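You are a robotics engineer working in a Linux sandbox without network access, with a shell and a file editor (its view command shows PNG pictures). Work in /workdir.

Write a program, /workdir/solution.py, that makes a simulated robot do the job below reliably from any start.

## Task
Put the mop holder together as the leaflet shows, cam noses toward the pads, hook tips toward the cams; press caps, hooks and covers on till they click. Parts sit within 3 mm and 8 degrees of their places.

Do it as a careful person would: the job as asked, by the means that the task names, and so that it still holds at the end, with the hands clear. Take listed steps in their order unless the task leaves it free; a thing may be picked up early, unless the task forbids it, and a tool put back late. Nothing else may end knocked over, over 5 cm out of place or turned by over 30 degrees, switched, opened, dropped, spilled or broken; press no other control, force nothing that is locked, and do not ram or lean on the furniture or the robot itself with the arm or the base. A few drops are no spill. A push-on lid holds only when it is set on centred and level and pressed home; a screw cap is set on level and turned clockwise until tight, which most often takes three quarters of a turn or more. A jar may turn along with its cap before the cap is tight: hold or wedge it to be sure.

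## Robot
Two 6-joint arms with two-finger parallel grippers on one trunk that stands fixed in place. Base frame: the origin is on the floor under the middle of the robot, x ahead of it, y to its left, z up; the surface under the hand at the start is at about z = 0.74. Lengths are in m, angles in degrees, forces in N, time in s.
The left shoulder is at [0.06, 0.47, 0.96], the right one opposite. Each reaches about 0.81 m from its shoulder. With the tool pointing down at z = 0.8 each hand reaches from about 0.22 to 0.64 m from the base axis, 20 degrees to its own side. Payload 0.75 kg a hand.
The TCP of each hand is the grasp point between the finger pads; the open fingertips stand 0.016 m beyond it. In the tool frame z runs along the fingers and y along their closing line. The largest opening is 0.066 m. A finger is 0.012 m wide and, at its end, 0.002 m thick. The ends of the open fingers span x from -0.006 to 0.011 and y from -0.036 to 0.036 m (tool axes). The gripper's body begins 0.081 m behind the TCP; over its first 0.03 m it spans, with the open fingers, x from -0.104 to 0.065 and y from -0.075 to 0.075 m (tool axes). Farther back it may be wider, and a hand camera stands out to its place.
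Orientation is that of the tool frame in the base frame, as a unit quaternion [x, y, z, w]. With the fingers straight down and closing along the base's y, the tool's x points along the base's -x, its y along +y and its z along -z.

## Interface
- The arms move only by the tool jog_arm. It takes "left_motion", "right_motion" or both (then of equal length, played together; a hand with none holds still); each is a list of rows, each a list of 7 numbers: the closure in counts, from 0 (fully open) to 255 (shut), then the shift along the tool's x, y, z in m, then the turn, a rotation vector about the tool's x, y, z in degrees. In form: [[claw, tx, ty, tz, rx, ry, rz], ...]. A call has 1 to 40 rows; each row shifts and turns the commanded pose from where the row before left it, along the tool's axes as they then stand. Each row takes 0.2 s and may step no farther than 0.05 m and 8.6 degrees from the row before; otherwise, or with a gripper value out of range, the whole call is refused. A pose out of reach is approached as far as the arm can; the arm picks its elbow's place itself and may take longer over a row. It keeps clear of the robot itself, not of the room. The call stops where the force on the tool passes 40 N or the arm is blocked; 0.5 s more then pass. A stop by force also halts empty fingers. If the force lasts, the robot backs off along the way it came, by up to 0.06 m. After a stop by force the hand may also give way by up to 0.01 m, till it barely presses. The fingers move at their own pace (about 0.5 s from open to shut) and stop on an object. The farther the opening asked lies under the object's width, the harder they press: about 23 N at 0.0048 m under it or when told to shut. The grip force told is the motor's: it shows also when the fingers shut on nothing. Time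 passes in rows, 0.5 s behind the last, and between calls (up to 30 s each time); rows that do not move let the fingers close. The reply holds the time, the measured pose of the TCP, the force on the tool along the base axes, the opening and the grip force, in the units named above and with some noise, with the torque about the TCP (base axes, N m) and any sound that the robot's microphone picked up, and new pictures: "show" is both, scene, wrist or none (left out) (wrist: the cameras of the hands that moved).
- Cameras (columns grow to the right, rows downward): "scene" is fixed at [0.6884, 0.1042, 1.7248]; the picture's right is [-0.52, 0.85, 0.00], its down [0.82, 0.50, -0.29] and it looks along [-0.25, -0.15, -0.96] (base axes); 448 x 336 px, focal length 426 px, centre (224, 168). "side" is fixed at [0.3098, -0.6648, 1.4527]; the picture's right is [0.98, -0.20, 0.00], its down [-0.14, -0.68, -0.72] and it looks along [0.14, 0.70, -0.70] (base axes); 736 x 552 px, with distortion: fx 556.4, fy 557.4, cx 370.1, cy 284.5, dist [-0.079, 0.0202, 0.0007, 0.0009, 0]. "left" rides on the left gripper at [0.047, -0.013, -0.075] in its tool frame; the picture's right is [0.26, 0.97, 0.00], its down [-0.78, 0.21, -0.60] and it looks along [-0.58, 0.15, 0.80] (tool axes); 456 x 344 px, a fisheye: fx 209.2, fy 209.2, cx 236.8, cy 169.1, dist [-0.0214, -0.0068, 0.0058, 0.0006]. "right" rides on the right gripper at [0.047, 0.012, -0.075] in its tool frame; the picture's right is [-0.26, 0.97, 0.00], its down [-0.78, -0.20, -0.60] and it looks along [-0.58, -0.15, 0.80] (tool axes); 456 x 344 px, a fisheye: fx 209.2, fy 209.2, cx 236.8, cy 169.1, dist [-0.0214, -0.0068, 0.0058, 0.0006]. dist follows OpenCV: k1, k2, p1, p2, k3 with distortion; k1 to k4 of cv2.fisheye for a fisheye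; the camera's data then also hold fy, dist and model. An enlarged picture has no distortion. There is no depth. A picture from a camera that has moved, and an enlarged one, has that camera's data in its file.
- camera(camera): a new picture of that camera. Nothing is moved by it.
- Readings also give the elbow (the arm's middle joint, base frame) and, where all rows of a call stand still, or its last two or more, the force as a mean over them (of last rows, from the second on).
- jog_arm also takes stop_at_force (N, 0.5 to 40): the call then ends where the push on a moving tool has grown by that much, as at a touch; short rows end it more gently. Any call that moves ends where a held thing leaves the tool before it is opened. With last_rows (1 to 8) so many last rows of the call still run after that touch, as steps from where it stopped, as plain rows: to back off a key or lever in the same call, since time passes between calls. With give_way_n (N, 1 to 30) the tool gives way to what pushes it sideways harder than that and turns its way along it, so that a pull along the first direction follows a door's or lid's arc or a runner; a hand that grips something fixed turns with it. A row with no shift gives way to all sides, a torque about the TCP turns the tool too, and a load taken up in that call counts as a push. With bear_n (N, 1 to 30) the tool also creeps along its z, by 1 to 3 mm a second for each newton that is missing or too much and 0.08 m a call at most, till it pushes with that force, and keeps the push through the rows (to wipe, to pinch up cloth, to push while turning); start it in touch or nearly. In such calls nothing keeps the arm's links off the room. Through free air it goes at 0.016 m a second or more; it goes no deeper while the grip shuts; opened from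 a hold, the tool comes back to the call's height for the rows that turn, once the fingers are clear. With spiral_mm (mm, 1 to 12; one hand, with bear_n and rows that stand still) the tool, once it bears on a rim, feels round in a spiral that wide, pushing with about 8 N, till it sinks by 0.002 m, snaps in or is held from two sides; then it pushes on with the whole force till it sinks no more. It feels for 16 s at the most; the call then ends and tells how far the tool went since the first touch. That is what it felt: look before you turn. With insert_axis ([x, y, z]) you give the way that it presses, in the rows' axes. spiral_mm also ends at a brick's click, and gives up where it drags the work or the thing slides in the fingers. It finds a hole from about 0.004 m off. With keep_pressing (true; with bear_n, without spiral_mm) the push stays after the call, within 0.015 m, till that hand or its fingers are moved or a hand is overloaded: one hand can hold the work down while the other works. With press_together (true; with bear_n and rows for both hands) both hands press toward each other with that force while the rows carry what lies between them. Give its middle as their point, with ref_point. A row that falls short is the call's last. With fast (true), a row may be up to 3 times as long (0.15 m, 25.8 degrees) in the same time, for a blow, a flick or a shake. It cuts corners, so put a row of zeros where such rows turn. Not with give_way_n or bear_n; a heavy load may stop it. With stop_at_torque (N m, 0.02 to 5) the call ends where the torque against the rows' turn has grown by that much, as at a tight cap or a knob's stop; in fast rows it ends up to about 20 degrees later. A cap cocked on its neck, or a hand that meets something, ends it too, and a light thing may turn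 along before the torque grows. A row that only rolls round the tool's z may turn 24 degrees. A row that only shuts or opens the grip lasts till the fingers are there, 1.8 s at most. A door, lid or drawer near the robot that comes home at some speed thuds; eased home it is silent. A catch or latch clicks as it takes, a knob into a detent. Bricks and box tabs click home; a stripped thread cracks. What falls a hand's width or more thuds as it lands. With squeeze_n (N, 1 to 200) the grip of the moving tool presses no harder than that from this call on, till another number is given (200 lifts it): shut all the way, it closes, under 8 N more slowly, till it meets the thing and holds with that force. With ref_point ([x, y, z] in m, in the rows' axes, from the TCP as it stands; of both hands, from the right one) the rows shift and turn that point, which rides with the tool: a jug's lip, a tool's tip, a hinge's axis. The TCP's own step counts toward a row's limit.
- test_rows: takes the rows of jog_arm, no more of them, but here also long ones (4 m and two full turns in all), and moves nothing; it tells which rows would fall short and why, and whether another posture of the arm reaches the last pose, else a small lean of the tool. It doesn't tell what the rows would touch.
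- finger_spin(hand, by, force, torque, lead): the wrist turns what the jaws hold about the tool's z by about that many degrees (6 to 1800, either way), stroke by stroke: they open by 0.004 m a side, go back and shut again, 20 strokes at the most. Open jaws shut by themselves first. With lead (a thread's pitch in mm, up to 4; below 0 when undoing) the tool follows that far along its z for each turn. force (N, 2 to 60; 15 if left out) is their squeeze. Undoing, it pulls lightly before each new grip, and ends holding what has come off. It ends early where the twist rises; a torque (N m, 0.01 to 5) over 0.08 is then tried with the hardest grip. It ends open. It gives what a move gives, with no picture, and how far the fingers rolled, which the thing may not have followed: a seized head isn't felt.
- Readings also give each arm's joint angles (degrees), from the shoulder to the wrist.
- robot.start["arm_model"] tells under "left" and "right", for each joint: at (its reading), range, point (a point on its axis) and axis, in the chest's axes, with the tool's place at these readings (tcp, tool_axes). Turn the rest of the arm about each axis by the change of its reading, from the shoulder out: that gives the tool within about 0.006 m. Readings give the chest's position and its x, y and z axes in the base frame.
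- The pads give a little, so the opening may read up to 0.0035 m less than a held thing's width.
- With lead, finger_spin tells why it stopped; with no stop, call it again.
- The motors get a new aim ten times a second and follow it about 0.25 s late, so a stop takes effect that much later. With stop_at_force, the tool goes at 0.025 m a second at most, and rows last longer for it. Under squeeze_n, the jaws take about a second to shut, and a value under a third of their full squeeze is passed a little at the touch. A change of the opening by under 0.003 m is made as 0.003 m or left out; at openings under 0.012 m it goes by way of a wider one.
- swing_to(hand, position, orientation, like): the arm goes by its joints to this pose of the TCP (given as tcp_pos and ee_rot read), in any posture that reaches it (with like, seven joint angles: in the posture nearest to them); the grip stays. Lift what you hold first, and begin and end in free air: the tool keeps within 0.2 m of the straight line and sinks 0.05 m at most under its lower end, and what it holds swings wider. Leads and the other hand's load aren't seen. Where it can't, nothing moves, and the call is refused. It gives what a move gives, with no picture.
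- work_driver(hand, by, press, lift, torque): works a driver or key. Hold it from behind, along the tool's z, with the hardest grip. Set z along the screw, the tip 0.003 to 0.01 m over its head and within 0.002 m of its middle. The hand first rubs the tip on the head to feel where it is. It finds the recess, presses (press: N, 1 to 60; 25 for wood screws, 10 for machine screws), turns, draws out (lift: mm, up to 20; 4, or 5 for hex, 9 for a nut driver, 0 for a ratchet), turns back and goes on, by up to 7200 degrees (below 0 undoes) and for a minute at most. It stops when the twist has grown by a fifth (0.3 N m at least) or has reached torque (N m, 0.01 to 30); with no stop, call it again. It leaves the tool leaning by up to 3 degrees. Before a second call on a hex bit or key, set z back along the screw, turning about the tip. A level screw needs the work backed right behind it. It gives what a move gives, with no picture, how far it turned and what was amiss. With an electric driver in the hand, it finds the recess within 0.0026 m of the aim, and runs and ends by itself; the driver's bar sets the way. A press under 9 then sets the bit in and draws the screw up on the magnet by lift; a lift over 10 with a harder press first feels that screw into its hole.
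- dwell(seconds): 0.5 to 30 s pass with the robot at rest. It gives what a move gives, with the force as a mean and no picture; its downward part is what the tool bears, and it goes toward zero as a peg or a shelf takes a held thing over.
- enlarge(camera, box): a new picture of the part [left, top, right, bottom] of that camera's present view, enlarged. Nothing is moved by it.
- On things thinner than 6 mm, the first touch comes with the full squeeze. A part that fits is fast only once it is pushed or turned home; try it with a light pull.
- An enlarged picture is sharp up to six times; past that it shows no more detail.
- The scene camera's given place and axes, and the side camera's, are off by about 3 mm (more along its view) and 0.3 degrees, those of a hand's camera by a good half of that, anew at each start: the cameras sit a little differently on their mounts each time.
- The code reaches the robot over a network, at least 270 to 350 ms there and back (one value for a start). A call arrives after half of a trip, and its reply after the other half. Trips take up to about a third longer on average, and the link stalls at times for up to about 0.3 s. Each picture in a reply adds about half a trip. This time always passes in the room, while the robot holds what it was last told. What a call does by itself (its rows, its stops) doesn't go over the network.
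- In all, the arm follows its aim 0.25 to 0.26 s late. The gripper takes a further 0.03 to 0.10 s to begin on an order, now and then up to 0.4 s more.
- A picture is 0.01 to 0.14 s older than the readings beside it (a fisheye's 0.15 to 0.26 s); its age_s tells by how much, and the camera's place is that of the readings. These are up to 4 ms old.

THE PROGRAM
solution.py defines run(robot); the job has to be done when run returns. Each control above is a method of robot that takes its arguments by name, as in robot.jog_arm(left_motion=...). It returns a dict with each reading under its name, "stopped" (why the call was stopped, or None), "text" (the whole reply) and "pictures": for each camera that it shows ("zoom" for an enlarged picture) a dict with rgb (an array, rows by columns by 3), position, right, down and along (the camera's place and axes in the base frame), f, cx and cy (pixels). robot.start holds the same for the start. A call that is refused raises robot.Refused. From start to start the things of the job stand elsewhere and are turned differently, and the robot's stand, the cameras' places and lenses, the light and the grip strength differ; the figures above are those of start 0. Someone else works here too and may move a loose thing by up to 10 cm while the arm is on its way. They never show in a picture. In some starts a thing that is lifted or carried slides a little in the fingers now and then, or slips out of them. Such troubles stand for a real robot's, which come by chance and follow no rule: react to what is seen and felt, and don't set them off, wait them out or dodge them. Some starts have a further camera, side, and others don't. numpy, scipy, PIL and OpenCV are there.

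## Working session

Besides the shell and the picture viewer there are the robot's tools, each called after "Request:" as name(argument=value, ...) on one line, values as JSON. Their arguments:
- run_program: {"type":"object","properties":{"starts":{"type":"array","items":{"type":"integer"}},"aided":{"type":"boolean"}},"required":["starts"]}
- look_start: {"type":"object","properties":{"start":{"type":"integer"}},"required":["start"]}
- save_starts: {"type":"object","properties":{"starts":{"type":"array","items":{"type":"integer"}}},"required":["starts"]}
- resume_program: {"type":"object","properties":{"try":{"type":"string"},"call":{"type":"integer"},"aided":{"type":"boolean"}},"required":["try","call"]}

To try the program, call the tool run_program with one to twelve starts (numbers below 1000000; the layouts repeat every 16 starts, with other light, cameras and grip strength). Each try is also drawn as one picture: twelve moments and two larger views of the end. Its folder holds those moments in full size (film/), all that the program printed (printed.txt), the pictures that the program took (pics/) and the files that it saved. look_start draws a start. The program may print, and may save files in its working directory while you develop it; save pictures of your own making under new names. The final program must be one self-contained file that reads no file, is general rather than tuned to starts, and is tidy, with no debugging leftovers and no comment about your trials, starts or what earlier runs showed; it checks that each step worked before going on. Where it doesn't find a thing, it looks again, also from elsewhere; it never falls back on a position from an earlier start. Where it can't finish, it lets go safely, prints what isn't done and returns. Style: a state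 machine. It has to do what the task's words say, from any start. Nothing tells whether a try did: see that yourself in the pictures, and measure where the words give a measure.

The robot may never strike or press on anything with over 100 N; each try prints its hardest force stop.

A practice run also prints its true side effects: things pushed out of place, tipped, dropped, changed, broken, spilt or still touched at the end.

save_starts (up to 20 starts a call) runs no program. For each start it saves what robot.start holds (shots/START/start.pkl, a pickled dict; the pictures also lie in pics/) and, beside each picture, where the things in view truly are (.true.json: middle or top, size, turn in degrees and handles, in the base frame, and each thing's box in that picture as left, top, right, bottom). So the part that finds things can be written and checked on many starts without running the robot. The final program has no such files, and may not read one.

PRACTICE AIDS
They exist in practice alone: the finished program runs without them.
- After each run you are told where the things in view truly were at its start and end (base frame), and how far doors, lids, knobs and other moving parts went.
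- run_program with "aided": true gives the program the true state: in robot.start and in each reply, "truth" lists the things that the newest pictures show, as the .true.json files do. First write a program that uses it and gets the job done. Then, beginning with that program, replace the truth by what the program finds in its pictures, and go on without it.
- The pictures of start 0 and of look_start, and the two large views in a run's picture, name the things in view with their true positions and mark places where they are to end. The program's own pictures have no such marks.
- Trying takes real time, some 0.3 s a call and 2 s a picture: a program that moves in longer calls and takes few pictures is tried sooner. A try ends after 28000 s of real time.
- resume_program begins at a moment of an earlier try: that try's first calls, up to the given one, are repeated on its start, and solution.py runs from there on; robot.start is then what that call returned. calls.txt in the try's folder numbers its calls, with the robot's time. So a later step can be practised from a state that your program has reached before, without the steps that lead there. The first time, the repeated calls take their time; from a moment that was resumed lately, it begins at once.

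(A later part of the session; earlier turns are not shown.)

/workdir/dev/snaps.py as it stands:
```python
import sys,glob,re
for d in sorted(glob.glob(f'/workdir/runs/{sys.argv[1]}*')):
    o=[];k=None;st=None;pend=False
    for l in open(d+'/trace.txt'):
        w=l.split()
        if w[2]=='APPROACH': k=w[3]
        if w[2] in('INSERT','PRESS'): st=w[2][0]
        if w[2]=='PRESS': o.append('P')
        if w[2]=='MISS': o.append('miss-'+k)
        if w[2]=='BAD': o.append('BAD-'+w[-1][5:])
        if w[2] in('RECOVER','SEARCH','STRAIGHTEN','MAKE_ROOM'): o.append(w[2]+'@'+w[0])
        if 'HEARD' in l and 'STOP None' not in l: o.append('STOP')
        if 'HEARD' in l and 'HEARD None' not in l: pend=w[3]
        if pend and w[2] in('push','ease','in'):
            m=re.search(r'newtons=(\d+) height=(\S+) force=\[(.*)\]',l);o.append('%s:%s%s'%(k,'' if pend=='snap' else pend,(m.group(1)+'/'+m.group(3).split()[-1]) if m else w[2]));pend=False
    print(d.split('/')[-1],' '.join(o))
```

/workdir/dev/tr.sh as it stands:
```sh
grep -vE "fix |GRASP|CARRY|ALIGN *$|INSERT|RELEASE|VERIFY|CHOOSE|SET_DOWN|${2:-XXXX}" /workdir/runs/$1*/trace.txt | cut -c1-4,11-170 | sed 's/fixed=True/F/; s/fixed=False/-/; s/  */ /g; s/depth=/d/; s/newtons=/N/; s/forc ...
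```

Request:
run_program(starts=[240,241,242,243,244,245,246,247,248,249,250,251])

```text
start 240: the program ran to its end; ended at 1360 s after 859 calls; force stops 0; side effects: none; picture: runs/030_start240/film.png
truly, at the start (base frame, m): grip cam middle [0.485, 0.183, 0.761], turned -45.0 degrees; grip pad middle [0.59, -0.184, 0.763], turned -173.0 degrees; grip cam middle [0.401, 0.224, 0.761], turned -130.0 degrees; grip pad middle [0.596, -0.283, 0.763], turned 92.0 degrees; grip cam middle [0.467, 0.245, 0.761], turned 149.0 degrees; grip pad middle [0.407, -0.172, 0.763], turned 36.0 degrees; cam cap middle [0.557, 0.243, 0.756], turned -50.0 degrees; cam cap middle [0.62, 0.232, 0.756], turned -45.0 degrees; cam cap middle [0.587, 0.059, 0.756], turned -146.0 degrees; tool hook middle [0.42, -0.235, 0.782], turned -90.0 degrees; tool hook middle [0.42, -0.295, 0.782], turned -90.0 degrees; tool hook middle [0.42, -0.355, 0.782], turned -90.0 degrees; screw cover middle [0.379, 0.32, 0.756], turned 97.0 degrees; screw cover middle [0.369, -0.245, 0.756], turned 12.0 degrees; mop holder work board middle [0.485, -0.055, 0.751], turned -90.0 degrees; holder rail middle [0.515, -0.055, 0.769], turned -90.0 degrees
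truly, at the end (base frame, m): grip cam middle [0.53, -0.141, 0.769], turned -89.0 degrees; grip pad middle [0.528, -0.088, 0.771], turned -90.0 degrees; grip cam middle [0.53, -0.041, 0.769], turned -90.0 degrees; grip pad middle [0.528, -0.189, 0.771], turned 90.0 degrees; grip cam middle [0.53, 0.06, 0.769], turned -91.0 degrees; grip pad middle [0.529, 0.012, 0.771], turned 91.0 degrees; cam cap middle [0.53, -0.135, 0.789], turned -105.0 degrees; cam cap middle [0.53, 0.065, 0.789], turned -77.0 degrees; cam cap middle [0.53, -0.035, 0.789], turned 179.0 degrees; tool hook middle [0.489, -0.135, 0.785], turned -91.0 degrees; tool hook middle [0.489, -0.035, 0.785], turned -91.0 degrees; tool hook middle [0.489, 0.065, 0.785], turned -89.0 degrees; screw cover middle [0.514, 0.112, 0.765], turned -90.0 degrees; screw cover middle [0.514, -0.222, 0.765], turned 90.0 degrees; glass spray bottle middle [0.336, 0.655, 0.816], turned -78.0 degrees; folded blue t-shirt middle [0.43, -0.61, 0.771], turned -89.0 degrees

start 241: the program ran to its end; ended at 1151 s after 743 calls; force stops 0; side effects: none; picture: runs/030_start241/film.png
truly, at the start (base frame, m): grip cam middle [0.529, 0.347, 0.761], turned -100.0 degrees; grip pad middle [0.574, -0.393, 0.763], turned -84.0 degrees; grip cam middle [0.423, 0.29, 0.761], turned -90.0 degrees; grip pad middle [0.565, -0.302, 0.763], turned 143.0 degrees; grip cam middle [0.635, 0.294, 0.761], turned 94.0 degrees; grip pad middle [0.639, -0.276, 0.763], turned 179.0 degrees; cam cap middle [0.401, 0.19, 0.756], turned 46.0 degrees; cam cap middle [0.585, 0.276, 0.756], turned 12.0 degrees; cam cap middle [0.326, 0.076, 0.756], turned 40.0 degrees; tool hook middle [0.42, -0.235, 0.782],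 turned -90.0 degrees; tool hook middle [0.42, -0.295, 0.782], turned -90.0 degrees; tool hook middle [0.42, -0.355, 0.782], turned -90.0 degrees; screw cover middle [0.327, 0.181, 0.756], turned 7.0 degrees; screw cover middle [0.303, -0.194, 0.754], turned -23.0 degrees; mop holder work board middle [0.485, -0.055, 0.751], turned -90.0 degrees; holder rail middle [0.515, -0.055, 0.769], turned -90.0 degrees
truly, at the end (base frame, m): grip cam middle [0.53, 0.059, 0.769], turned -93.0 degrees; grip pad middle [0.528, -0.189, 0.771], turned -90.0 degrees; grip cam middle [0.531, -0.041, 0.769], turned -89.0 degrees; grip pad middle [0.528, 0.011, 0.771], turned -91.0 degrees; grip cam middle [0.53, -0.141, 0.769], turned -90.0 degrees; grip pad middle [0.528, -0.089, 0.771], turned -90.0 degrees; cam cap middle [0.53, -0.136, 0.789], turned -5.0 degrees; cam cap middle [0.531, 0.064, 0.789], turned -19.0 degrees; cam cap middle [0.53, -0.036, 0.789], turned 23.0 degrees; tool hook middle [0.489, -0.035, 0.785], turned -90.0 degrees; tool hook middle [0.489, -0.135, 0.785], turned -90.0 degrees; tool hook middle [0.49, 0.065, 0.785], turned -90.0 degrees; screw cover middle [0.515, 0.111, 0.765], turned -90.0 degrees; screw cover middle [0.514, -0.223, 0.765], turned 90.0 degrees; glass spray bottle middle [0.336, 0.655, 0.816], turned -78.0 degrees; folded blue t-shirt middle [0.43, -0.61, 0.771], turned -89.0 degrees

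start 242: the program ran to its end; ended at 1456 s after 956 calls; force stops 0; side effects: none; picture: runs/030_start242/film.png
truly, at the start (base frame, m): grip cam middle [0.494, 0.343, 0.761], turned 153.0 degrees; grip pad middle [0.64, -0.01, 0.763], turned 28.0 degrees; grip cam middle [0.506, 0.184, 0.761], turned -55.0 degrees; grip pad middle [0.381, -0.259, 0.763], turned 55.0 degrees; grip cam middle [0.669, 0.243, 0.761], turned 121.0 degrees; grip pad middle [0.551, -0.29, 0.763], turned 95.0 degrees; cam cap middle [0.592, 0.21, 0.756], turned -29.0 degrees; cam cap middle [0.608, 0.357, 0.756], turned 41.0 degrees; cam cap middle [0.441, 0.305, 0.756], turned -122.0 degrees; tool hook middle [0.47, -0.235, 0.782], turned -90.0 degrees; tool hook middle [0.47, -0.295, 0.782], turned -90.0 degrees; tool hook middle [0.47, -0.355, 0.782], turned -90.0 degrees; screw cover middle [0.689, 0.18, 0.756], turned 78.0 degrees; screw cover middle [0.439, -0.126, 0.756], turned 119.0 degrees; mop holder work board middle [0.535, -0.055, 0.751], turned -90.0 degrees; holder rail middle [0.565, -0.055, 0.769], turned -90.0 degrees
truly, at the end (base frame, m): grip cam middle [0.582, -0.141, 0.769], turned -88.0 degrees; grip pad middle [0.58, 0.012, 0.771], turned 91.0 degrees; grip cam middle [0.581, -0.041, 0.769], turned -88.0 degrees; grip pad middle [0.579, -0.089, 0.771], turned 90.0 degrees; grip cam middle [0.581, 0.059, 0.769], turned -93.0 degrees; grip pad middle [0.579, -0.189, 0.771], turned 90.0 degrees; cam cap middle [0.582, -0.135, 0.789], turned -82.0 degrees; cam cap middle [0.581, 0.065, 0.789], turned -99.0 degrees; cam cap middle [0.581, -0.035, 0.789], turned 169.0 degrees; tool hook middle [0.54, 0.065, 0.785], turned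 -89.0 degrees; tool hook middle [0.54, -0.035, 0.785], turned -91.0 degrees; tool hook middle [0.541, -0.135, 0.785], turned -90.0 degrees; screw cover middle [0.566, -0.222, 0.765], turned 90.0 degrees; screw cover middle [0.565, 0.112, 0.765], turned 91.0 degrees; glass spray bottle middle [0.386, 0.655, 0.816], turned -78.0 degrees; folded blue t-shirt middle [0.48, -0.61, 0.771], turned -89.0 degrees

start 243: the program ran to its end; ended at 1235 s after 775 calls; force stops 0; side effects: none; picture: runs/030_start243/film.png
truly, at the start (base frame, m): grip cam middle [0.543, 0.337, 0.761], turned 152.0 degrees; grip pad middle [0.595, -0.009, 0.763], turned 72.0 degrees; grip cam middle [0.621, 0.419, 0.761], turned -23.0 degrees; grip pad middle [0.374, -0.041, 0.763], turned -161.0 degrees; grip cam middle [0.629, 0.355, 0.761], turned -140.0 degrees; grip pad middle [0.617, -0.214, 0.763], turned 21.0 degrees; cam cap middle [0.485, 0.432, 0.756], turned 77.0 degrees; cam cap middle [0.48, 0.336, 0.756], turned -85.0 degrees; cam cap middle [0.375, 0.472, 0.756], turned -89.0 degrees; tool hook middle [0.42, -0.085, 0.782], turned -90.0 degrees; tool hook middle [0.42, -0.145, 0.782], turned -90.0 degrees; tool hook middle [0.42, -0.205, 0.782], turned -90.0 degrees; screw cover middle [0.329, 0.185, 0.756], turned 46.0 degrees; screw cover middle [0.319, -0.003, 0.756], turned 15.0 degrees; mop holder work board middle [0.485, 0.095, 0.751], turned -90.0 degrees; holder rail middle [0.515, 0.095, 0.769], turned -90.0 degrees
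truly, at the end (base frame, m): grip cam middle [0.531, 0.111, 0.769], turned -90.0 degrees; grip pad middle [0.529, 0.064, 0.771], turned 90.0 degrees; grip cam middle [0.531, 0.011, 0.769], turned -87.0 degrees; grip pad middle [0.528, -0.036, 0.771], turned -90.0 degrees; grip cam middle [0.531, 0.21, 0.769], turned -92.0 degrees; grip pad middle [0.529, 0.163, 0.771], turned 91.0 degrees; cam cap middle [0.531, 0.116, 0.789], turned 47.0 degrees; cam cap middle [0.53, 0.016, 0.789], turned -67.0 degrees; cam cap middle [0.531, 0.216, 0.789], turned -110.0 degrees; tool hook middle [0.49, 0.116, 0.785], turned -90.0 degrees; tool hook middle [0.49, 0.216, 0.785], turned -90.0 degrees; tool hook middle [0.489, 0.016, 0.785], turned -90.0 degrees; screw cover middle [0.515, 0.263, 0.765], turned 89.0 degrees; screw cover middle [0.514, -0.071, 0.765], turned -90.0 degrees; folded blue t-shirt middle [0.43, -0.46, 0.771], turned -89.0 degrees; security tag middle [0.345, -0.608, 0.751], turned -65.0 degrees

start 244: the program ran to its end; ended at 1290 s after 794 calls; force stops 0; side effects: none; picture: runs/030_start244/film.png
truly, at the start (base frame, m): grip cam middle [0.6, 0.213, 0.761], turned -171.0 degrees; grip pad middle [0.534, -0.356, 0.763], turned -126.0 degrees; grip cam middle [0.519, 0.333, 0.761], turned -101.0 degrees; grip pad middle [0.421, -0.372, 0.763], turned 167.0 degrees; grip cam middle [0.452, 0.289, 0.761], turned 34.0 degrees; grip pad middle [0.462, -0.16, 0.763], turned -173.0 degrees; cam cap middle [0.675, 0.272, 0.756], turned -2.0 degrees; cam cap middle [0.658, 0.32, 0.756], turned -176.0 degrees; cam cap middle [0.643, 0.171, 0.756], turned -101.0 degrees; tool hook middle [0.47, -0.235, 0.782], turned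 -90.0 degrees; tool hook middle [0.47, -0.295, 0.782], turned -90.0 degrees; tool hook middle [0.47, -0.355, 0.782], turned -90.0 degrees; screw cover middle [0.358, 0.043, 0.756], turned 126.0 degrees; screw cover middle [0.455, -0.111, 0.756], turned 95.0 degrees; mop holder work board middle [0.535, -0.055, 0.751], turned -90.0 degrees; holder rail middle [0.565, -0.055, 0.769], turned -90.0 degrees
truly, at the end (base frame, m): grip cam middle [0.582, 0.059, 0.769], turned -90.0 degrees; grip pad middle [0.579, -0.088, 0.771], turned 89.0 degrees; grip cam middle [0.581, -0.141, 0.769], turned -89.0 degrees; grip pad middle [0.579, -0.189, 0.771], turned -90.0 degrees; grip cam middle [0.582, -0.041, 0.769], turned -89.0 degrees; grip pad middle [0.58, 0.011, 0.771], turned -90.0 degrees; cam cap middle [0.581, -0.035, 0.789], turned -58.0 degrees; cam cap middle [0.581, -0.135, 0.789], turned 12.0 degrees; cam cap middle [0.581, 0.065, 0.789], turned -99.0 degrees; tool hook middle [0.54, 0.065, 0.785], turned -90.0 degrees; tool hook middle [0.54, -0.035, 0.785], turned -90.0 degrees; tool hook middle [0.54, -0.135, 0.785], turned -90.0 degrees; screw cover middle [0.565, 0.112, 0.765], turned -91.0 degrees; screw cover middle [0.565, -0.222, 0.765], turned -90.0 degrees; glass spray bottle middle [0.386, 0.655, 0.816], turned -78.0 degrees; folded blue t-shirt middle [0.48, -0.61, 0.771], turned -89.0 degrees

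start 245: the program ran to its end; ended at 1230 s after 784 calls; force stops 0; side effects: none; picture: runs/030_start245/film.png
truly, at the start (base frame, m): grip cam middle [0.423, 0.29, 0.761], turned -158.0 degrees; grip pad middle [0.594, -0.012, 0.763], turned -169.0 degrees; grip cam middle [0.501, 0.25, 0.761], turned 134.0 degrees; grip pad middle [0.379, -0.33, 0.763], turned 159.0 degrees; grip cam middle [0.425, 0.341, 0.761], turned -172.0 degrees; grip pad middle [0.354, -0.255, 0.763], turned -11.0 degrees; cam cap middle [0.569, 0.211, 0.756], turned 15.0 degrees; cam cap middle [0.626, 0.351, 0.756], turned 86.0 degrees; cam cap middle [0.618, 0.051, 0.756], turned 125.0 degrees; tool hook middle [0.42, -0.235, 0.782], turned -90.0 degrees; tool hook middle [0.42, -0.295, 0.782], turned -90.0 degrees; tool hook middle [0.42, -0.355, 0.782], turned -90.0 degrees; screw cover middle [0.348, 0.082, 0.756], turned 69.0 degrees; screw cover middle [0.619, -0.193, 0.756], turned -61.0 degrees; mop holder work board middle [0.485, -0.055, 0.751], turned -90.0 degrees; holder rail middle [0.515, -0.055, 0.769], turned -90.0 degrees
truly, at the end (base frame, m): grip cam middle [0.531, -0.141, 0.769], turned -90.0 degrees; grip pad middle [0.529, 0.011, 0.771], turned -90.0 degrees; grip cam middle [0.531, -0.041, 0.769], turned -90.0 degrees; grip pad middle [0.528, -0.189, 0.771], turned 90.0 degrees; grip cam middle [0.531, 0.059, 0.769], turned -90.0 degrees; grip pad middle [0.528, -0.088, 0.771], turned 90.0 degrees; cam cap middle [0.531, -0.136, 0.789], turned -27.0 degrees; cam cap middle [0.531, -0.036, 0.789], turned -19.0 degrees; cam cap middle [0.531, 0.064, 0.789], turned 155.0 degrees; tool hook middle [0.49, -0.035, 0.785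], turned -90.0 degrees; tool hook middle [0.49, -0.135, 0.785], turned -91.0 degrees; tool hook middle [0.49, 0.065, 0.785], turned -90.0 degrees; screw cover middle [0.514, -0.223, 0.765], turned 89.0 degrees; screw cover middle [0.515, 0.111, 0.765], turned -90.0 degrees; glass spray bottle middle [0.336, 0.655, 0.816], turned -78.0 degrees; folded blue t-shirt middle [0.43, -0.61, 0.771], turned -89.0 degrees

start 246: the program ran to its end; ended at 1167 s after 730 calls; force stops 0; side effects: none; picture: runs/030_start246/film.png
truly, at the start (base frame, m): grip cam middle [0.496, 0.382, 0.761], turned 70.0 degrees; grip pad middle [0.372, -0.049, 0.763], turned 157.0 degrees; grip cam middle [0.593, 0.346, 0.761], turned 112.0 degrees; grip pad middle [0.344, -0.143, 0.763], turned -179.0 degrees; grip cam middle [0.615, 0.447, 0.761], turned -170.0 degrees; grip pad middle [0.595, -0.166, 0.763], turned 82.0 degrees; cam cap middle [0.57, 0.291, 0.756], turned 36.0 degrees; cam cap middle [0.47, 0.445, 0.756], turned -83.0 degrees; cam cap middle [0.613, 0.213, 0.756], turned 92.0 degrees; tool hook middle [0.42, -0.135, 0.782], turned -90.0 degrees; tool hook middle [0.42, -0.195, 0.782], turned -90.0 degrees; tool hook middle [0.42, -0.255, 0.782], turned -90.0 degrees; screw cover middle [0.386, 0.25, 0.756], turned 77.0 degrees; screw cover middle [0.319, 0.065, 0.756], turned 12.0 degrees; mop holder work board middle [0.485, 0.045, 0.751], turned -90.0 degrees; holder rail middle [0.515, 0.045, 0.769], turned -90.0 degrees
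truly, at the end (base frame, m): grip cam middle [0.531, -0.041, 0.769], turned -92.0 degrees; grip pad middle [0.528, 0.012, 0.771], turned 90.0 degrees; grip cam middle [0.53, 0.06, 0.769], turned -91.0 degrees; grip pad middle [0.528, 0.112, 0.771], turned -90.0 degrees; grip cam middle [0.53, 0.16, 0.769], turned -90.0 degrees; grip pad middle [0.529, -0.088, 0.771], turned 90.0 degrees; cam cap middle [0.53, -0.035, 0.789], turned 54.0 degrees; cam cap middle [0.53, 0.165, 0.789], turned -66.0 degrees; cam cap middle [0.53, 0.065, 0.789], turned 77.0 degrees; tool hook middle [0.489, 0.065, 0.785], turned -89.0 degrees; tool hook middle [0.489, 0.165, 0.785], turned -89.0 degrees; tool hook middle [0.489, -0.035, 0.785], turned -90.0 degrees; screw cover middle [0.514, 0.212, 0.765], turned 90.0 degrees; screw cover middle [0.514, -0.122, 0.765], turned 90.0 degrees; folded blue t-shirt middle [0.43, -0.51, 0.771], turned -89.0 degrees; folded blue t-shirt middle [0.44, -0.506, 0.75], turned -91.0 degrees

start 247: the program ran to its end; ended at 1416 s after 859 calls; force stops 0; side effects: none; picture: runs/030_start247/film.png
truly, at the start (base frame, m): grip cam middle [0.414, 0.318, 0.761], turned -76.0 degrees; grip pad middle [0.342, 0.036, 0.763], turned 174.0 degrees; grip cam middle [0.545, 0.28, 0.761], turned 105.0 degrees; grip pad middle [0.378, -0.331, 0.763], turned 94.0 degrees; grip cam middle [0.476, 0.391, 0.761], turned 140.0 degrees; grip pad middle [0.594, -0.284, 0.763], turned 108.0 degrees; cam cap middle [0.597, 0.338, 0.756], turned 24.0 degrees; cam cap middle [0.482, 0.451, 0.756], turned 117.0 degrees; cam cap middle [0.603, 0.15, 0.756], turned -8.0 degrees; tool hook middle [0.42, -0.135, 0.782], turned -90.0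 degrees; tool hook middle [0.42, -0.195, 0.782], turned -90.0 degrees; tool hook middle [0.42, -0.255, 0.782], turned -90.0 degrees; screw cover middle [0.634, 0.219, 0.756], turned 138.0 degrees; screw cover middle [0.304, -0.173, 0.755], turned 38.0 degrees; mop holder work board middle [0.485, 0.045, 0.751], turned -90.0 degrees; holder rail middle [0.515, 0.045, 0.769], turned -90.0 degrees
truly, at the end (base frame, m): grip cam middle [0.531, -0.041, 0.769], turned -91.0 degrees; grip pad middle [0.529, 0.011, 0.771], turned 90.0 degrees; grip cam middle [0.531, 0.159, 0.769], turned -92.0 degrees; grip pad middle [0.528, 0.111, 0.771], turned 90.0 degrees; grip cam middle [0.531, 0.058, 0.769], turned -89.0 degrees; grip pad middle [0.529, -0.089, 0.771], turned 90.0 degrees; cam cap middle [0.531, -0.036, 0.789], turned 42.0 degrees; cam cap middle [0.531, 0.164, 0.79], turned 89.0 degrees; cam cap middle [0.531, 0.064, 0.789], turned -11.0 degrees; tool hook middle [0.49, 0.064, 0.785], turned -90.0 degrees; tool hook middle [0.49, -0.036, 0.785], turned -89.0 degrees; tool hook middle [0.49, 0.164, 0.785], turned -90.0 degrees; screw cover middle [0.514, 0.211, 0.765], turned 90.0 degrees; screw cover middle [0.515, -0.123, 0.765], turned 90.0 degrees; folded blue t-shirt middle [0.43, -0.51, 0.771], turned -89.0 degrees; folded blue t-shirt middle [0.44, -0.506, 0.75], turned -91.0 degrees

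start 248: the program ran to its end; ended at 1204 s after 731 calls; force stops 0; side effects: none; picture: runs/030_start248/film.png
truly, at the start (base frame, m): grip cam middle [0.519, 0.303, 0.761], turned 48.0 degrees; grip pad middle [0.588, -0.079, 0.763], turned 28.0 degrees; grip cam middle [0.64, 0.25, 0.761], turned 30.0 degrees; grip pad middle [0.29, -0.235, 0.751], turned 137.0 degrees; grip cam middle [0.591, 0.182, 0.761], turned -51.0 degrees; grip pad middle [0.348, -0.347, 0.763], turned 43.0 degrees; cam cap middle [0.627, 0.326, 0.756], turned 83.0 degrees; cam cap middle [0.529, 0.225, 0.756], turned -21.0 degrees; cam cap middle [0.333, 0.038, 0.756], turned -97.0 degrees; tool hook middle [0.42, -0.235, 0.782], turned -90.0 degrees; tool hook middle [0.42, -0.295, 0.782], turned -90.0 degrees; tool hook middle [0.42, -0.355, 0.782], turned -90.0 degrees; screw cover middle [0.479, 0.179, 0.756], turned -71.0 degrees; screw cover middle [0.331, -0.096, 0.756], turned 155.0 degrees; mop holder work board middle [0.485, -0.055, 0.751], turned -90.0 degrees; holder rail middle [0.515, -0.055, 0.769], turned -90.0 degrees
truly, at the end (base frame, m): grip cam middle [0.531, -0.041, 0.769], turned -91.0 degrees; grip pad middle [0.528, -0.188, 0.771], turned 90.0 degrees; grip cam middle [0.531, 0.059, 0.769], turned -90.0 degrees; grip pad middle [0.529, -0.088, 0.771], turned -90.0 degrees; grip cam middle [0.53, -0.141, 0.769], turned -90.0 degrees; grip pad middle [0.528, 0.011, 0.771], turned 90.0 degrees; cam cap middle [0.531, 0.065, 0.789], turned -20.0 degrees; cam cap middle [0.531, -0.135, 0.789], turned -79.0 degrees; cam cap middle [0.531, -0.035, 0.789], turned -112.0 degrees; tool hook middle [0.49, -0.035, 0.785], turned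 -89.0 degrees; tool hook middle [0.49, -0.135, 0.785], turned -90.0 degrees; tool hook middle [0.49, 0.065, 0.785], turned -90.0 degrees; screw cover middle [0.514, 0.112, 0.765], turned -90.0 degrees; screw cover middle [0.515, -0.222, 0.765], turned -90.0 degrees; glass spray bottle middle [0.336, 0.655, 0.816], turned -78.0 degrees; folded blue t-shirt middle [0.43, -0.61, 0.771], turned -89.0 degrees

start 249: the program ran to its end; ended at 1243 s after 786 calls; force stops 0; side effects: none; picture: runs/030_start249/film.png
truly, at the start (base frame, m): grip cam middle [0.567, 0.411, 0.761], turned 126.0 degrees; grip pad middle [0.412, -0.362, 0.763], turned 85.0 degrees; grip cam middle [0.5, 0.447, 0.761], turned 177.0 degrees; grip pad middle [0.325, -0.189, 0.763], turned -147.0 degrees; grip cam middle [0.544, 0.352, 0.761], turned 177.0 degrees; grip pad middle [0.324, -0.14, 0.763], turned 68.0 degrees; cam cap middle [0.404, 0.427, 0.756], turned -175.0 degrees; cam cap middle [0.4, 0.285, 0.756], turned -113.0 degrees; cam cap middle [0.29, 0.25, 0.756], turned -141.0 degrees; tool hook middle [0.37, -0.135, 0.782], turned -90.0 degrees; tool hook middle [0.37, -0.195, 0.782], turned -90.0 degrees; tool hook middle [0.37, -0.255, 0.782], turned -90.0 degrees; screw cover middle [0.351, 0.203, 0.756], turned 27.0 degrees; screw cover middle [0.563, -0.164, 0.756], turned -117.0 degrees; mop holder work board middle [0.435, 0.045, 0.751], turned -90.0 degrees; holder rail middle [0.465, 0.045, 0.769], turned -90.0 degrees
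truly, at the end (base frame, m): grip cam middle [0.481, 0.059, 0.769], turned -89.0 degrees; grip pad middle [0.479, 0.112, 0.771], turned 90.0 degrees; grip cam middle [0.481, 0.159, 0.769], turned -91.0 degrees; grip pad middle [0.478, 0.012, 0.771], turned -90.0 degrees; grip cam middle [0.48, -0.04, 0.769], turned -94.0 degrees; grip pad middle [0.479, -0.088, 0.771], turned 90.0 degrees; cam cap middle [0.481, 0.165, 0.789], turned 164.0 degrees; cam cap middle [0.48, -0.035, 0.789], turned -87.0 degrees; cam cap middle [0.481, 0.065, 0.789], turned -97.0 degrees; tool hook middle [0.44, 0.065, 0.785], turned -90.0 degrees; tool hook middle [0.44, 0.165, 0.785], turned -91.0 degrees; tool hook middle [0.439, -0.035, 0.785], turned -90.0 degrees; screw cover middle [0.465, 0.212, 0.765], turned -90.0 degrees; screw cover middle [0.464, -0.122, 0.765], turned -91.0 degrees; folded blue t-shirt middle [0.38, -0.51, 0.771], turned -89.0 degrees; folded blue t-shirt middle [0.39, -0.505, 0.75], turned -91.0 degrees

start 250: the program ran to its end; ended at 1348 s after 829 calls; force stops 0; side effects: none; picture: runs/030_start250/film.png
truly, at the start (base frame, m): grip cam middle [0.654, 0.288, 0.761], turned 150.0 degrees; grip pad middle [0.373, -0.165, 0.763], turned -144.0 degrees; grip cam middle [0.493, 0.347, 0.761], turned 135.0 degrees; grip pad middle [0.392, -0.334, 0.763], turned -108.0 degrees; grip cam middle [0.534, 0.181, 0.761], turned -52.0 degrees; grip pad middle [0.43, -0.17, 0.763], turned -17.0 degrees; cam cap middle [0.599, 0.26, 0.756], turned 23.0 degrees; cam cap middle [0.639, 0.337, 0.756], turned 14.0 degrees; cam cap middle [0.352, 0.072, 0.752], turned 44.0 degrees; tool hook middle [0.47, -0.235, 0.782], turned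 -90.0 degrees; tool hook middle [0.47, -0.295, 0.782], turned -90.0 degrees; tool hook middle [0.47, -0.355, 0.782], turned -90.0 degrees; screw cover middle [0.416, 0.124, 0.756], turned -30.0 degrees; screw cover middle [0.4, 0.017, 0.756], turned -163.0 degrees; mop holder work board middle [0.535, -0.055, 0.751], turned -90.0 degrees; holder rail middle [0.565, -0.055, 0.769], turned -90.0 degrees
truly, at the end (base frame, m): grip cam middle [0.581, 0.059, 0.769], turned -92.0 degrees; grip pad middle [0.579, 0.012, 0.771], turned -90.0 degrees; grip cam middle [0.581, -0.141, 0.769], turned -88.0 degrees; grip pad middle [0.578, -0.188, 0.771], turned -90.0 degrees; grip cam middle [0.582, -0.04, 0.769], turned -89.0 degrees; grip pad middle [0.579, -0.088, 0.771], turned 89.0 degrees; cam cap middle [0.581, -0.135, 0.789], turned -27.0 degrees; cam cap middle [0.581, 0.065, 0.789], turned -74.0 degrees; cam cap middle [0.581, -0.035, 0.789], turned -77.0 degrees; tool hook middle [0.54, 0.065, 0.785], turned -90.0 degrees; tool hook middle [0.54, -0.035, 0.785], turned -90.0 degrees; tool hook middle [0.54, -0.135, 0.785], turned -90.0 degrees; screw cover middle [0.564, -0.222, 0.765], turned -91.0 degrees; screw cover middle [0.566, 0.112, 0.765], turned 89.0 degrees; glass spray bottle middle [0.386, 0.655, 0.816], turned -78.0 degrees; folded blue t-shirt middle [0.48, -0.61, 0.771], turned -89.0 degrees

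start 251: the program ran to its end; ended at 1210 s after 752 calls; force stops 0; side effects: none; picture: runs/030_start251/film.png
truly, at the start (base frame, m): grip cam middle [0.407, 0.309, 0.761], turned -90.0 degrees; grip pad middle [0.615, -0.233, 0.763], turned -106.0 degrees; grip cam middle [0.626, 0.251, 0.761], turned -131.0 degrees; grip pad middle [0.613, -0.398, 0.763], turned -14.0 degrees; grip cam middle [0.45, 0.24, 0.761], turned 56.0 degrees; grip pad middle [0.283, -0.17, 0.746], turned 153.0 degrees; cam cap middle [0.521, 0.239, 0.756], turned -19.0 degrees; cam cap middle [0.634, 0.184, 0.756], turned -19.0 degrees; cam cap middle [0.618, 0.125, 0.756], turned 34.0 degrees; tool hook middle [0.42, -0.235, 0.782], turned -90.0 degrees; tool hook middle [0.42, -0.295, 0.782], turned -90.0 degrees; tool hook middle [0.42, -0.355, 0.782], turned -90.0 degrees; screw cover middle [0.324, 0.088, 0.756], turned -67.0 degrees; screw cover middle [0.359, 0.0, 0.756], turned -25.0 degrees; glass spray bottle middle [0.336, 0.655, 0.816], turned -78.0 degrees; pink sponge middle [0.332, 0.76, 0.77], turned -94.0 degrees
truly, at the end (base frame, m): grip cam middle [0.531, -0.141, 0.769], turned -90.0 degrees; grip pad middle [0.529, 0.012, 0.771], turned -90.0 degrees; grip cam middle [0.532, 0.06, 0.769], turned -90.0 degrees; grip pad middle [0.53, -0.088, 0.771], turned 90.0 degrees; grip cam middle [0.532, -0.041, 0.769], turned -92.0 degrees; grip pad middle [0.529, -0.189, 0.771], turned -90.0 degrees; cam cap middle [0.532, -0.136, 0.789], turned -65.0 degrees; cam cap middle [0.532, 0.064, 0.789], turned -33.0 degrees; cam cap middle [0.532, -0.036, 0.789], turned 0.0 degrees; tool hook middle [0.491, -0.036, 0.785], turned -90.0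 degrees; tool hook middle [0.491, -0.136, 0.785], turned -90.0 degrees; tool hook middle [0.491, 0.064, 0.785], turned -90.0 degrees; screw cover middle [0.516, 0.111, 0.765], turned -90.0 degrees; screw cover middle [0.516, -0.223, 0.765], turned 90.0 degrees; glass spray bottle middle [0.336, 0.655, 0.816], turned -78.0 degrees; folded blue t-shirt middle [0.43, -0.61, 0.771], turned -89.0 degrees
```

```bash
cd /workdir/dev; python3 snaps.py 030; wc -c ../runs/030*/printed.txt | head -13; ls ../runs/030_start247; grep -c REFIND ../runs/030*/trace.txt
```

```text
030_start240 miss-cam miss-cam miss-cam miss-cam miss-cam miss-cam miss-cam cap:9/19.7 cap:14/21.2 cap:19/21.1 hook:19/22.9 hook:14/17.5 miss-hook hook:19/22.0 cover:9/15.7 cover:9/12.5
030_start241 miss-pad cap:14/17.0 cap:14/18.3 cap:9/15.2 hook:9/15.5 hook:9/13.7 hook:19/20.9 cover:9/16.3 P cover:14/19.1
030_start242 miss-cam miss-cam cap:19/23.7 cap:ease miss-cap cap:14/24.0 hook:9/16.0 hook:14/19.7 hook:14/19.0 P cover:14/17.2 RECOVER@882 SEARCH@886 P cover:14/22.8
030_start243 miss-cam miss-cam cap:19/21.7 cap:19/22.0 SEARCH@450 cap:14/19.5 SEARCH@506 SEARCH@523 hook:14/17.9 hook:14/18.4 miss-hook hook:9/17.4 P cover:14/22.7 cover:9/16.5
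030_start244 miss-pad cap:14/18.7 cap:9/16.7 cap:14/19.1 hook:14/18.1 hook:9/16.2 hook:14/20.1 P cover:14/22.6 cover:4/13.4
030_start245 cap:19/22.3 miss-cap cap:4/11.3 cap:14/17.6 hook:9/13.6 hook:19/21.4 hook:14/18.2 P cover:14/17.3 cover:9/16.2
030_start246 miss-cam miss-cam BAD-cam cap:9/15.8 cap:4/13.4 cap:14/19.2 hook:14/18.4 hook:14/17.2 hook:19/23.7 P cover:19/23.7 P cover:14/21.8
030_start247 BAD-pad STRAIGHTEN@269 BAD-cam BAD-cam BAD-cam STRAIGHTEN@342 STRAIGHTEN@365 cap:19/22.7 cap:14/19.0 cap:4/8.3 hook:9/13.7 hook:9/13.6 hook:14/20.2 P cover:14/18.5 P cover:snap,14/18.2 BAD-cam STRAIGHTEN@837
030_start248 miss-cam MAKE_ROOM@302 SEARCH@302 cap:9/12.6 cap:4/7.5 cap:14/17.3 hook:14/17.1 hook:14/20.8 hook:14/19.1 cover:9/15.5 P cover:14/18.1
030_start249 miss-cam miss-cap cap:19/25.3 cap:14/21.5 RECOVER@422 SEARCH@426 cap:14/18.4 BAD-cam BAD-cam STRAIGHTEN@486 STRAIGHTEN@506 hook:9/13.9 hook:19/19.0 hook:14/19.3 cover:9/15.4 P cover:14/23.1
030_start250 miss-cam miss-cap cap:9/17.1 cap:19/23.3 cap:9/15.6 hook:14/17.7 hook:9/15.6 hook:14/19.7 P cover:14/20.6 P cover:14/18.0
030_start251 miss-cam miss-pad cap:4/12.2 miss-cap cap:14/23.7 cap:14/20.1 hook:14/18.5 hook:14/18.4 hook:9/15.0 P cover:14/18.4 cover:9/14.2
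0 ../runs/030_start240/printed.txt
0 ../runs/030_start241/printed.txt
0 ../runs/030_start242/printed.txt
0 ../runs/030_start243/printed.txt
0 ../runs/030_start244/printed.txt
0 ../runs/030_start245/printed.txt
0 ../runs/030_start246/printed.txt
0 ../runs/030_start247/printed.txt
0 ../runs/030_start248/printed.txt
0 ../runs/030_start249/printed.txt
0 ../runs/030_start250/printed.txt
0 ../runs/030_start251/printed.txt
0 total
calls.txt
film
film.png
log.pkl
pics
printed.txt
solution.py
trace.txt
../runs/030_start240/trace.txt:0
../runs/030_start241/trace.txt:0
../runs/030_start242/trace.txt:0
../runs/030_start243/trace.txt:0
../runs/030_start244/trace.txt:0
../runs/030_start245/trace.txt:0
../runs/030_start246/trace.txt:0
../runs/030_start247/trace.txt:0
../runs/030_start248/trace.txt:0
../runs/030_start249/trace.txt:0
../runs/030_start250/trace.txt:0
../runs/030_start251/trace.txt:0
```

```bash
cd /workdir/dev; cat tw.sh; grep -n "HEARD" ../runs/030_start247/trace.txt; sh tw.sh 030_start247 780 860 | cut -c1-200
```

```text
# tw.sh RUN a b : compact trace window
sh /workdir/dev/tr.sh $1 "CHECK_HOLD|LIFT${4:+|$4}" | awk -v a=$2 -v b=$3 '$1>=a && $1<=b' | cut -c1-130 | sed 's/ 0.0 0.0 0.0\]/]/' | awk '/ease/{printf "%s ", substr($0, index($0,"e[")+1); next} {print}'
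386: 459  770s     HEARD snap STOP None
423: 497  823s     HEARD snap STOP None
456: 532  874s     HEARD snap STOP None
501: 583  968s     HEARD snap STOP None
559: 652 1088s     HEARD snap STOP None
595: 693 1150s     HEARD snap STOP None
644: 750 1229s     HEARD snap STOP None
691: 807 1315s     HEARD snap, pop STOP None
[-0.2 1.0 -1.4] [-0.1 0.2 -1.0] [0.1 -0.6 -0.3] [0.2 -0.5 0.3] [0.4 0 0.0] [-0.3 0.0 -0.5]  786 in e[0.2 -0.3 -0.5 -0.4 -0.2 -0.3]
 787 push N4 height=1.1 f[5.1 -2.1 10.4]
 788 push N9 height=0.9 f[3.2 -1.1 12.7]
 794 review kind=cover o0.99 s0.97 v1.00 misfit=[0.5 2.1 0.7 0.2] rival=00
 794 PRESS 
[-0.1 -0.7 -3.1] [-0.3 -0.4 -1.1] [-1.0 0.2 -0.2] [-0.6 -0.1 -0.1]  805 push N4 height=0.1 f[2.6 -0.7 10.6]
 806 push N9 height=-0.1 f[1.3 0.5 14.3]
 807 HEARD snap, pop STOP None
 807 push N14 height=-1.0 f[0.2 -0.1 18.2]
 812 INSPECT 
 816 review kind=cam o0.84 s0.97 v0.52 misfit=[0.5 0.0 0.2 9.6] rival=0.01
 816 BAD SEAT kind=cam
 816 review kind=cam o0.75 s0.94 v0.48 misfit=[0.4 0.6 0.2 0.2] rival=02
 822 review kind=cam o0.81 s0.97 v0.47 misfit=[0.2 0.1 0.2 0.5] rival=01
 822 APPROACH cam at [-115 15 20.] -> -120 left c7.0 w39 tilt 0>0 q[34 54 56 -0 68 35.]
[0.2 0.4 0.6] [-0.4 1.0 0.6] [0.6 0 0.9] [-0.5 0.8 0.4]  836 at e[0.1 -0.3 -1.4 -0.1 -0.1 0.2]
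 837 grip g36.0 width=39.0
 837 STRAIGHTEN 
 846 review kind=cam o0.85 s0.94 v0.61 misfit=[0.2 0.7 0.3 2.3] rival=0.01
 846 INSPECT 
 850 review kind=cam o0.84 s0.94 v0.55 misfit=[0.2 0.3 0.2 1.1] rival=0.01
 850 review kind=cam o0.79 s0.77 v0.45 misfit=[0.4 0.6 0.1 0.2] rival=0.03
 856 review kind=cam o0.80 s0.94 v0.48 misfit=[0.3 0.1 0.3 0.1] rival=0.01
 856 NEXT_STEP 
```

```bash
cd /workdir/dev; sh tw.sh 030_start247 250 540 | grep -v "fix\|saw" | cut -c1-160
```

```text
 250 in e[-0.1 -0.4 0.6 0.1 -2.5 -0.1]
 251 push N4 height=-1.3 f[10.2 -7.3 10.8]
 258 review kind=pad o0.80 s0.94 v0.93 misfit=[4.8 5.0 18.5 0.3] rival=0.25
 258 BAD SEAT kind=pad
 258 APPROACH pad at [-67 14 26.] -> -67 left c6.5 w12 tilt 1>20 q[ 43 48 70 -18 47 53.]
[-0.8 -1.1 -2.1] [-0.4 0.6 -0.2] [-0.2 1.0 -1.2] [-1.0 0.8 0.4]  268 at e[-0.4 -0.1 -3.5 0.5 -0.7 0.2]
 269 grip g10.3 width=12.0
 269 STRAIGHTEN 
 279 review kind=pad o0.77 s0.83 v0.84 misfit=[0.0 0.7 0.5 0.1] rival=0.03
 279 APPROACH pad at [329 78 14.] -> 133 right c5.9 w36 tilt 15>15 q[ 37 58 48 11 64 -60.]
 285 hover o0.98 s0.80 v0.99 c[-5.7 0.6 -0.6 0.0 0.7 0.7] -
[-0.8 0.1 -2.5] [-1.0 0.1 -1.4] [-0.4 0.4 -1.3] [-0.2 -0.4 1.4]  292 at e[-0.2 0.1 0.5 0.7 0 -0.1]
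 293 grip g33.4 width=36.0
 296 held o0.98 s0.69 v0.85 c[0.4 0 -0.8 0 0.3 0.0] F chi=1.46
 299 held o0.93 s0.67 v0.85 c[0.4 0.0 -0.8 0.1 0.3 0.1] F chi=1.78
 303 held o0.87 s0.69 v0.85 c[0.5 0.0 -0.8 0.2 0.3 0.2] F chi=1.86
[-0.5 -1.5 1.0] [-0.8 -1.2 -1.2] [1.2 1.2 0.4] [1.2 1.0 -0.4] [0.1 0.9 -0.2] [0.5 0.5 -0.4] [-1.1 -0.4 0.5]  310 in e[0.3 0 0.5 -0.2 -0.3 0.1]
 311 push N4 height=-1.1 f[5.8 3.7 12.0]
 318 review kind=pad o0.91 s0.94 v0.89 misfit=[0.4 0.1 0.5 0.1] rival=0.00
 318 INSPECT 
 321 review kind=cam o0.97 s1.00 v0.87 misfit=[0.3 0.3 0.5 21.5] rival=0.00
 321 BAD SEAT kind=cam
 327 review kind=cam o0.39 s0.12 v0.83 misfit=[1.3 2.8 9.9 6.0] rival=0.10
 327 BAD SEAT kind=cam
 327 review kind=cam o0.95 s1.00 v0.91 misfit=[0.2 0.6 0.5 14.3] rival=0.00
 327 BAD SEAT kind=cam
 327 APPROACH cam at [85 14 20.] -> 80 right c7.2 w28 tilt 25>25 q[ 39 58 53 15 49 -45.]
[-2.0 -0.8 -3.1] [0.1 1.2 1.1] [1.0 0.7 1.4] [-0.6 1.3 2.0]  341 at e[-0.1 0.5 0.5 -0.3 -0.2 0]
 342 grip g25.0 width=28.0
 342 STRAIGHTEN 
 351 review kind=cam o0.97 s0.98 v0.91 misfit=[0.3 0.1 0.4 1.0] rival=0.01
 351 APPROACH cam at [-14 15 21.] -> -20 left c6.6 w28 tilt 20>20 q[ 37 55 57 15 51 -44.]
[0.7 0.6 -3.9] [0.1 0.2 -0.5] [0.2 0.9 -1.1] [-0.6 0.2 -0.5]  364 at e[-0.5 0.4 0.5 -0.5 -0.3 -0.1]
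 365 grip g25.0 width=28.0
 365 STRAIGHTEN 
 374 review kind=cam o0.98 s0.99 v0.88 misfit=[0.2 0.4 0.2 0.3] rival=0.01
 374 APPROACH cam at [-111 14 22.] -> -120 left c5.5 w28 tilt -10>0 q[ 33 54 57 0 67 -56.]
 377 hover o0.97 s0.98 v0.97 c[22.7 2.7 1.4 -8.5 -6.5 79.6] F
 377 APPROACH cam at [-94 21 21.] -> -120 left c7.2 w39 tilt 0>0 q[34 54 56 -0 68 34.]
 380 hover o0.98 s0.99 v0.98 c[0.2 -0.2 0.1 0 0.3 -0.7] F
[-0.3 1.5 -3.1] [-0.4 1.0 -1.5] [-0.7 0.3 -0.3] [-0.7 0.4 -0.4]  387 at e[-0.6 0.2 -0.3 0.7 0.1 0.2]
 388 grip g36.0 width=39.0
 391 held o0.96 s0.79 v0.98 c[0 0.2 -1.2 -0.1 0.5 0.1] F chi=1.16
 395 held o0.97 s0.69 v0.96 c[-0.1 0.3 -1.3 -0.2 0.5 0.3] F chi=1.50
 398 held o0.97 s0.69 v0.95 c[-0.1 0.3 -1.4 -0.2 0.6 0.2] F chi=1.63
[0.4 0.3 -1.5] [1.5 0.3 -1.6] [0.2 0.7 -0.1] [0.6 0.1 0.2] [-0.6 0.3 -0.1] [-1.1 0.4 -0.8] [0 0.0 0.6]  405 in e[-0.5 -0.1 0.9 0.7 -0.1 -0.5]
 406 push N0 height=14.5 f[-4.3 3.0 3.1]
 407 push N0 height=6.8 f[-3.5 2.2 3.5]
 408 push N4 height=-1.0 f[-7.7 4.2 6.9]
 414 review kind=cam o0.95 s0.96 v0.90 misfit=[1.3 0.2 0.4 0.8] rival=0.01
 414 INSPECT 
 418 review kind=cam o0.94 s1.00 v0.91 misfit=[0.3 0.2 0.3 0.9] rival=0.00
 418 review kind=cam o0.95 s1.00 v0.91 misfit=[0.3 0.6 0.3 0.2] rival=0.00
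 424 review kind=cam o0.95 s1.00 v0.90 misfit=[0.4 0.2 0.3 1.7] rival=0.01
 424 NEXT_STEP 
 424 APPROACH cap at [-293 83 7.] -> 80 left c8.5 w21 tilt 30>30 q[48 61 44 -2 43 4.]
 430 hover o0.94 s0.91 v0.99 c[-2.2 1.2 0.5 0 -0.1 -4.6] -
[-0.4 0.8 -0.4] [-0.3 1.4 -0.3] [-0.5 0.8 0.3] [-0.4 0.3 0.1]  437 at e[-0.5 0.0 0.7 -0.3 0.1 -0.2]
 438 grip g19.9 width=21.0
 441 held o0.82 s0.80 v0.96 c[-0.3 0.4 0 0 0 0] - chi=0.18
 444 held o0.93 s0.76 v0.93 c[-0.3 0.5 0.1 -0.3 -0.2 0] F chi=0.51
 448 held o0.90 s0.82 v0.96 c[-0.3 0.5 0.1 -0.3 -0.2 0] F chi=0.41
[1.2 -1.4 1.3] [2.1 -2.8 4.9] [0.3 -1.1 1.9] [0.2 -1.1 0.7] [0.2 -1.2 -0.5] [0.3 -0.6 1.1] [0.1 -0.5 0.5]  455 in e[0.2 0.5 -0.3 0.6 0.7 -0.5]
 456 push N4 height=0.3 f[2.3 -3.0 8.6]
 457 push N9 height=-0.1 f[-3.2 4.8 14.8]
 458 push N14 height=-0.3 f[-8.5 8.9 18.1]
 459 HEARD snap STOP None
 459 push N19 height=-1.7 f[5.1 -5.7 22.7]
 465 APPROACH cap at [-105 87 8.] -> -20 left c5.6 w21 tilt 15>15 q[41 54 54 1 55 -4.]
 468 hover o0.83 s0.89 v0.99 c[-0.1 0.3 -0.3 0.1 0.1 1.2] F
[-1.1 0.4 -1.3] [0.7 0.1 0.5] [0.6 0.5 0.0] [1.3 -0.1 0.3]  476 at e[0.1 0.0 -0.3 -0.4 -0.1 -0.2]
 477 grip g19.7 width=21.0
 480 held o0.87 s0.89 v0.94 c[0.1 -0.2 -0.5 0.2 0.3 0] F chi=0.37
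 483 held o0.91 s0.90 v0.96 c[0.1 -0.2 -0.5 0.1 0.2 0] F chi=0.34
 487 held o0.91 s0.87 v0.96 c[0.1 -0.3 -0.5 0.0 0.1 0] F chi=0.34
[-0.4 -0.7 0.5] [-0.7 -0.2 -0.4] [-1.0 -0.5 0] [0.5 -1.4 -0.3] [-0.2 0.5 0.1] [0.9 -0.2 0.1] [0.3 -0.2 0.4]  494 in e[0.1 0.2 0.4 -0.4 0.2 -0.3]
 495 push N4 height=1.1 f[-4.4 4.7 10.6]
 496 push N9 height=0.9 f[-2.0 2.2 15.7]
 497 HEARD snap STOP None
 497 push N14 height=-0.1 f[-9.6 7.8 19.0]
 503 APPROACH cap at [-407 -35 8.] -> -120 left c5.5 w21 tilt -10>-10 q[ 37 56 51 -9 76 -65.]
 506 hover o0.91 s0.98 v0.99 c[0.6 0.3 -0.5 2.0 0.3 2.0] -
[0.8 0 0.3] [0.3 -1.2 0.7] [-1.4 0.3 0.7] [-1.1 -0.6 -0.1]  513 at e[0.0 -0.4 1.0 -0.1 -0.3 -0.1]
 514 grip g19.4 width=21.0
 517 held o0.77 s0.93 v0.99 c[0 -0.3 0.8 -0.5 -0.1 0] - chi=0.80
 521 held o0.87 s0.97 v0.98 c[0 -0.3 0.7 -0.6 -0.2 0.0] F chi=1.01
 524 held o0.82 s0.88 v0.99 c[0 -0.3 0.8 -0.5 -0.1 0.0] F chi=0.78
[-0.9 0.3 -4.0] [-0.4 0.6 -1.4] [0.1 1.0 -0.9] [0.4 0.8 -0.9] [-0.5 0.2 0.3] [-0.1 -0.2 0.7] [-0.2 0.4 0.1]  531 in e[-0.3 -0.1 0.7 0.1 -0.6 -0.3]
 532 HEARD snap STOP None
 532 push N4 height=0.2 f[0.3 -0.2 8.3]
 538 INSPECT 
```

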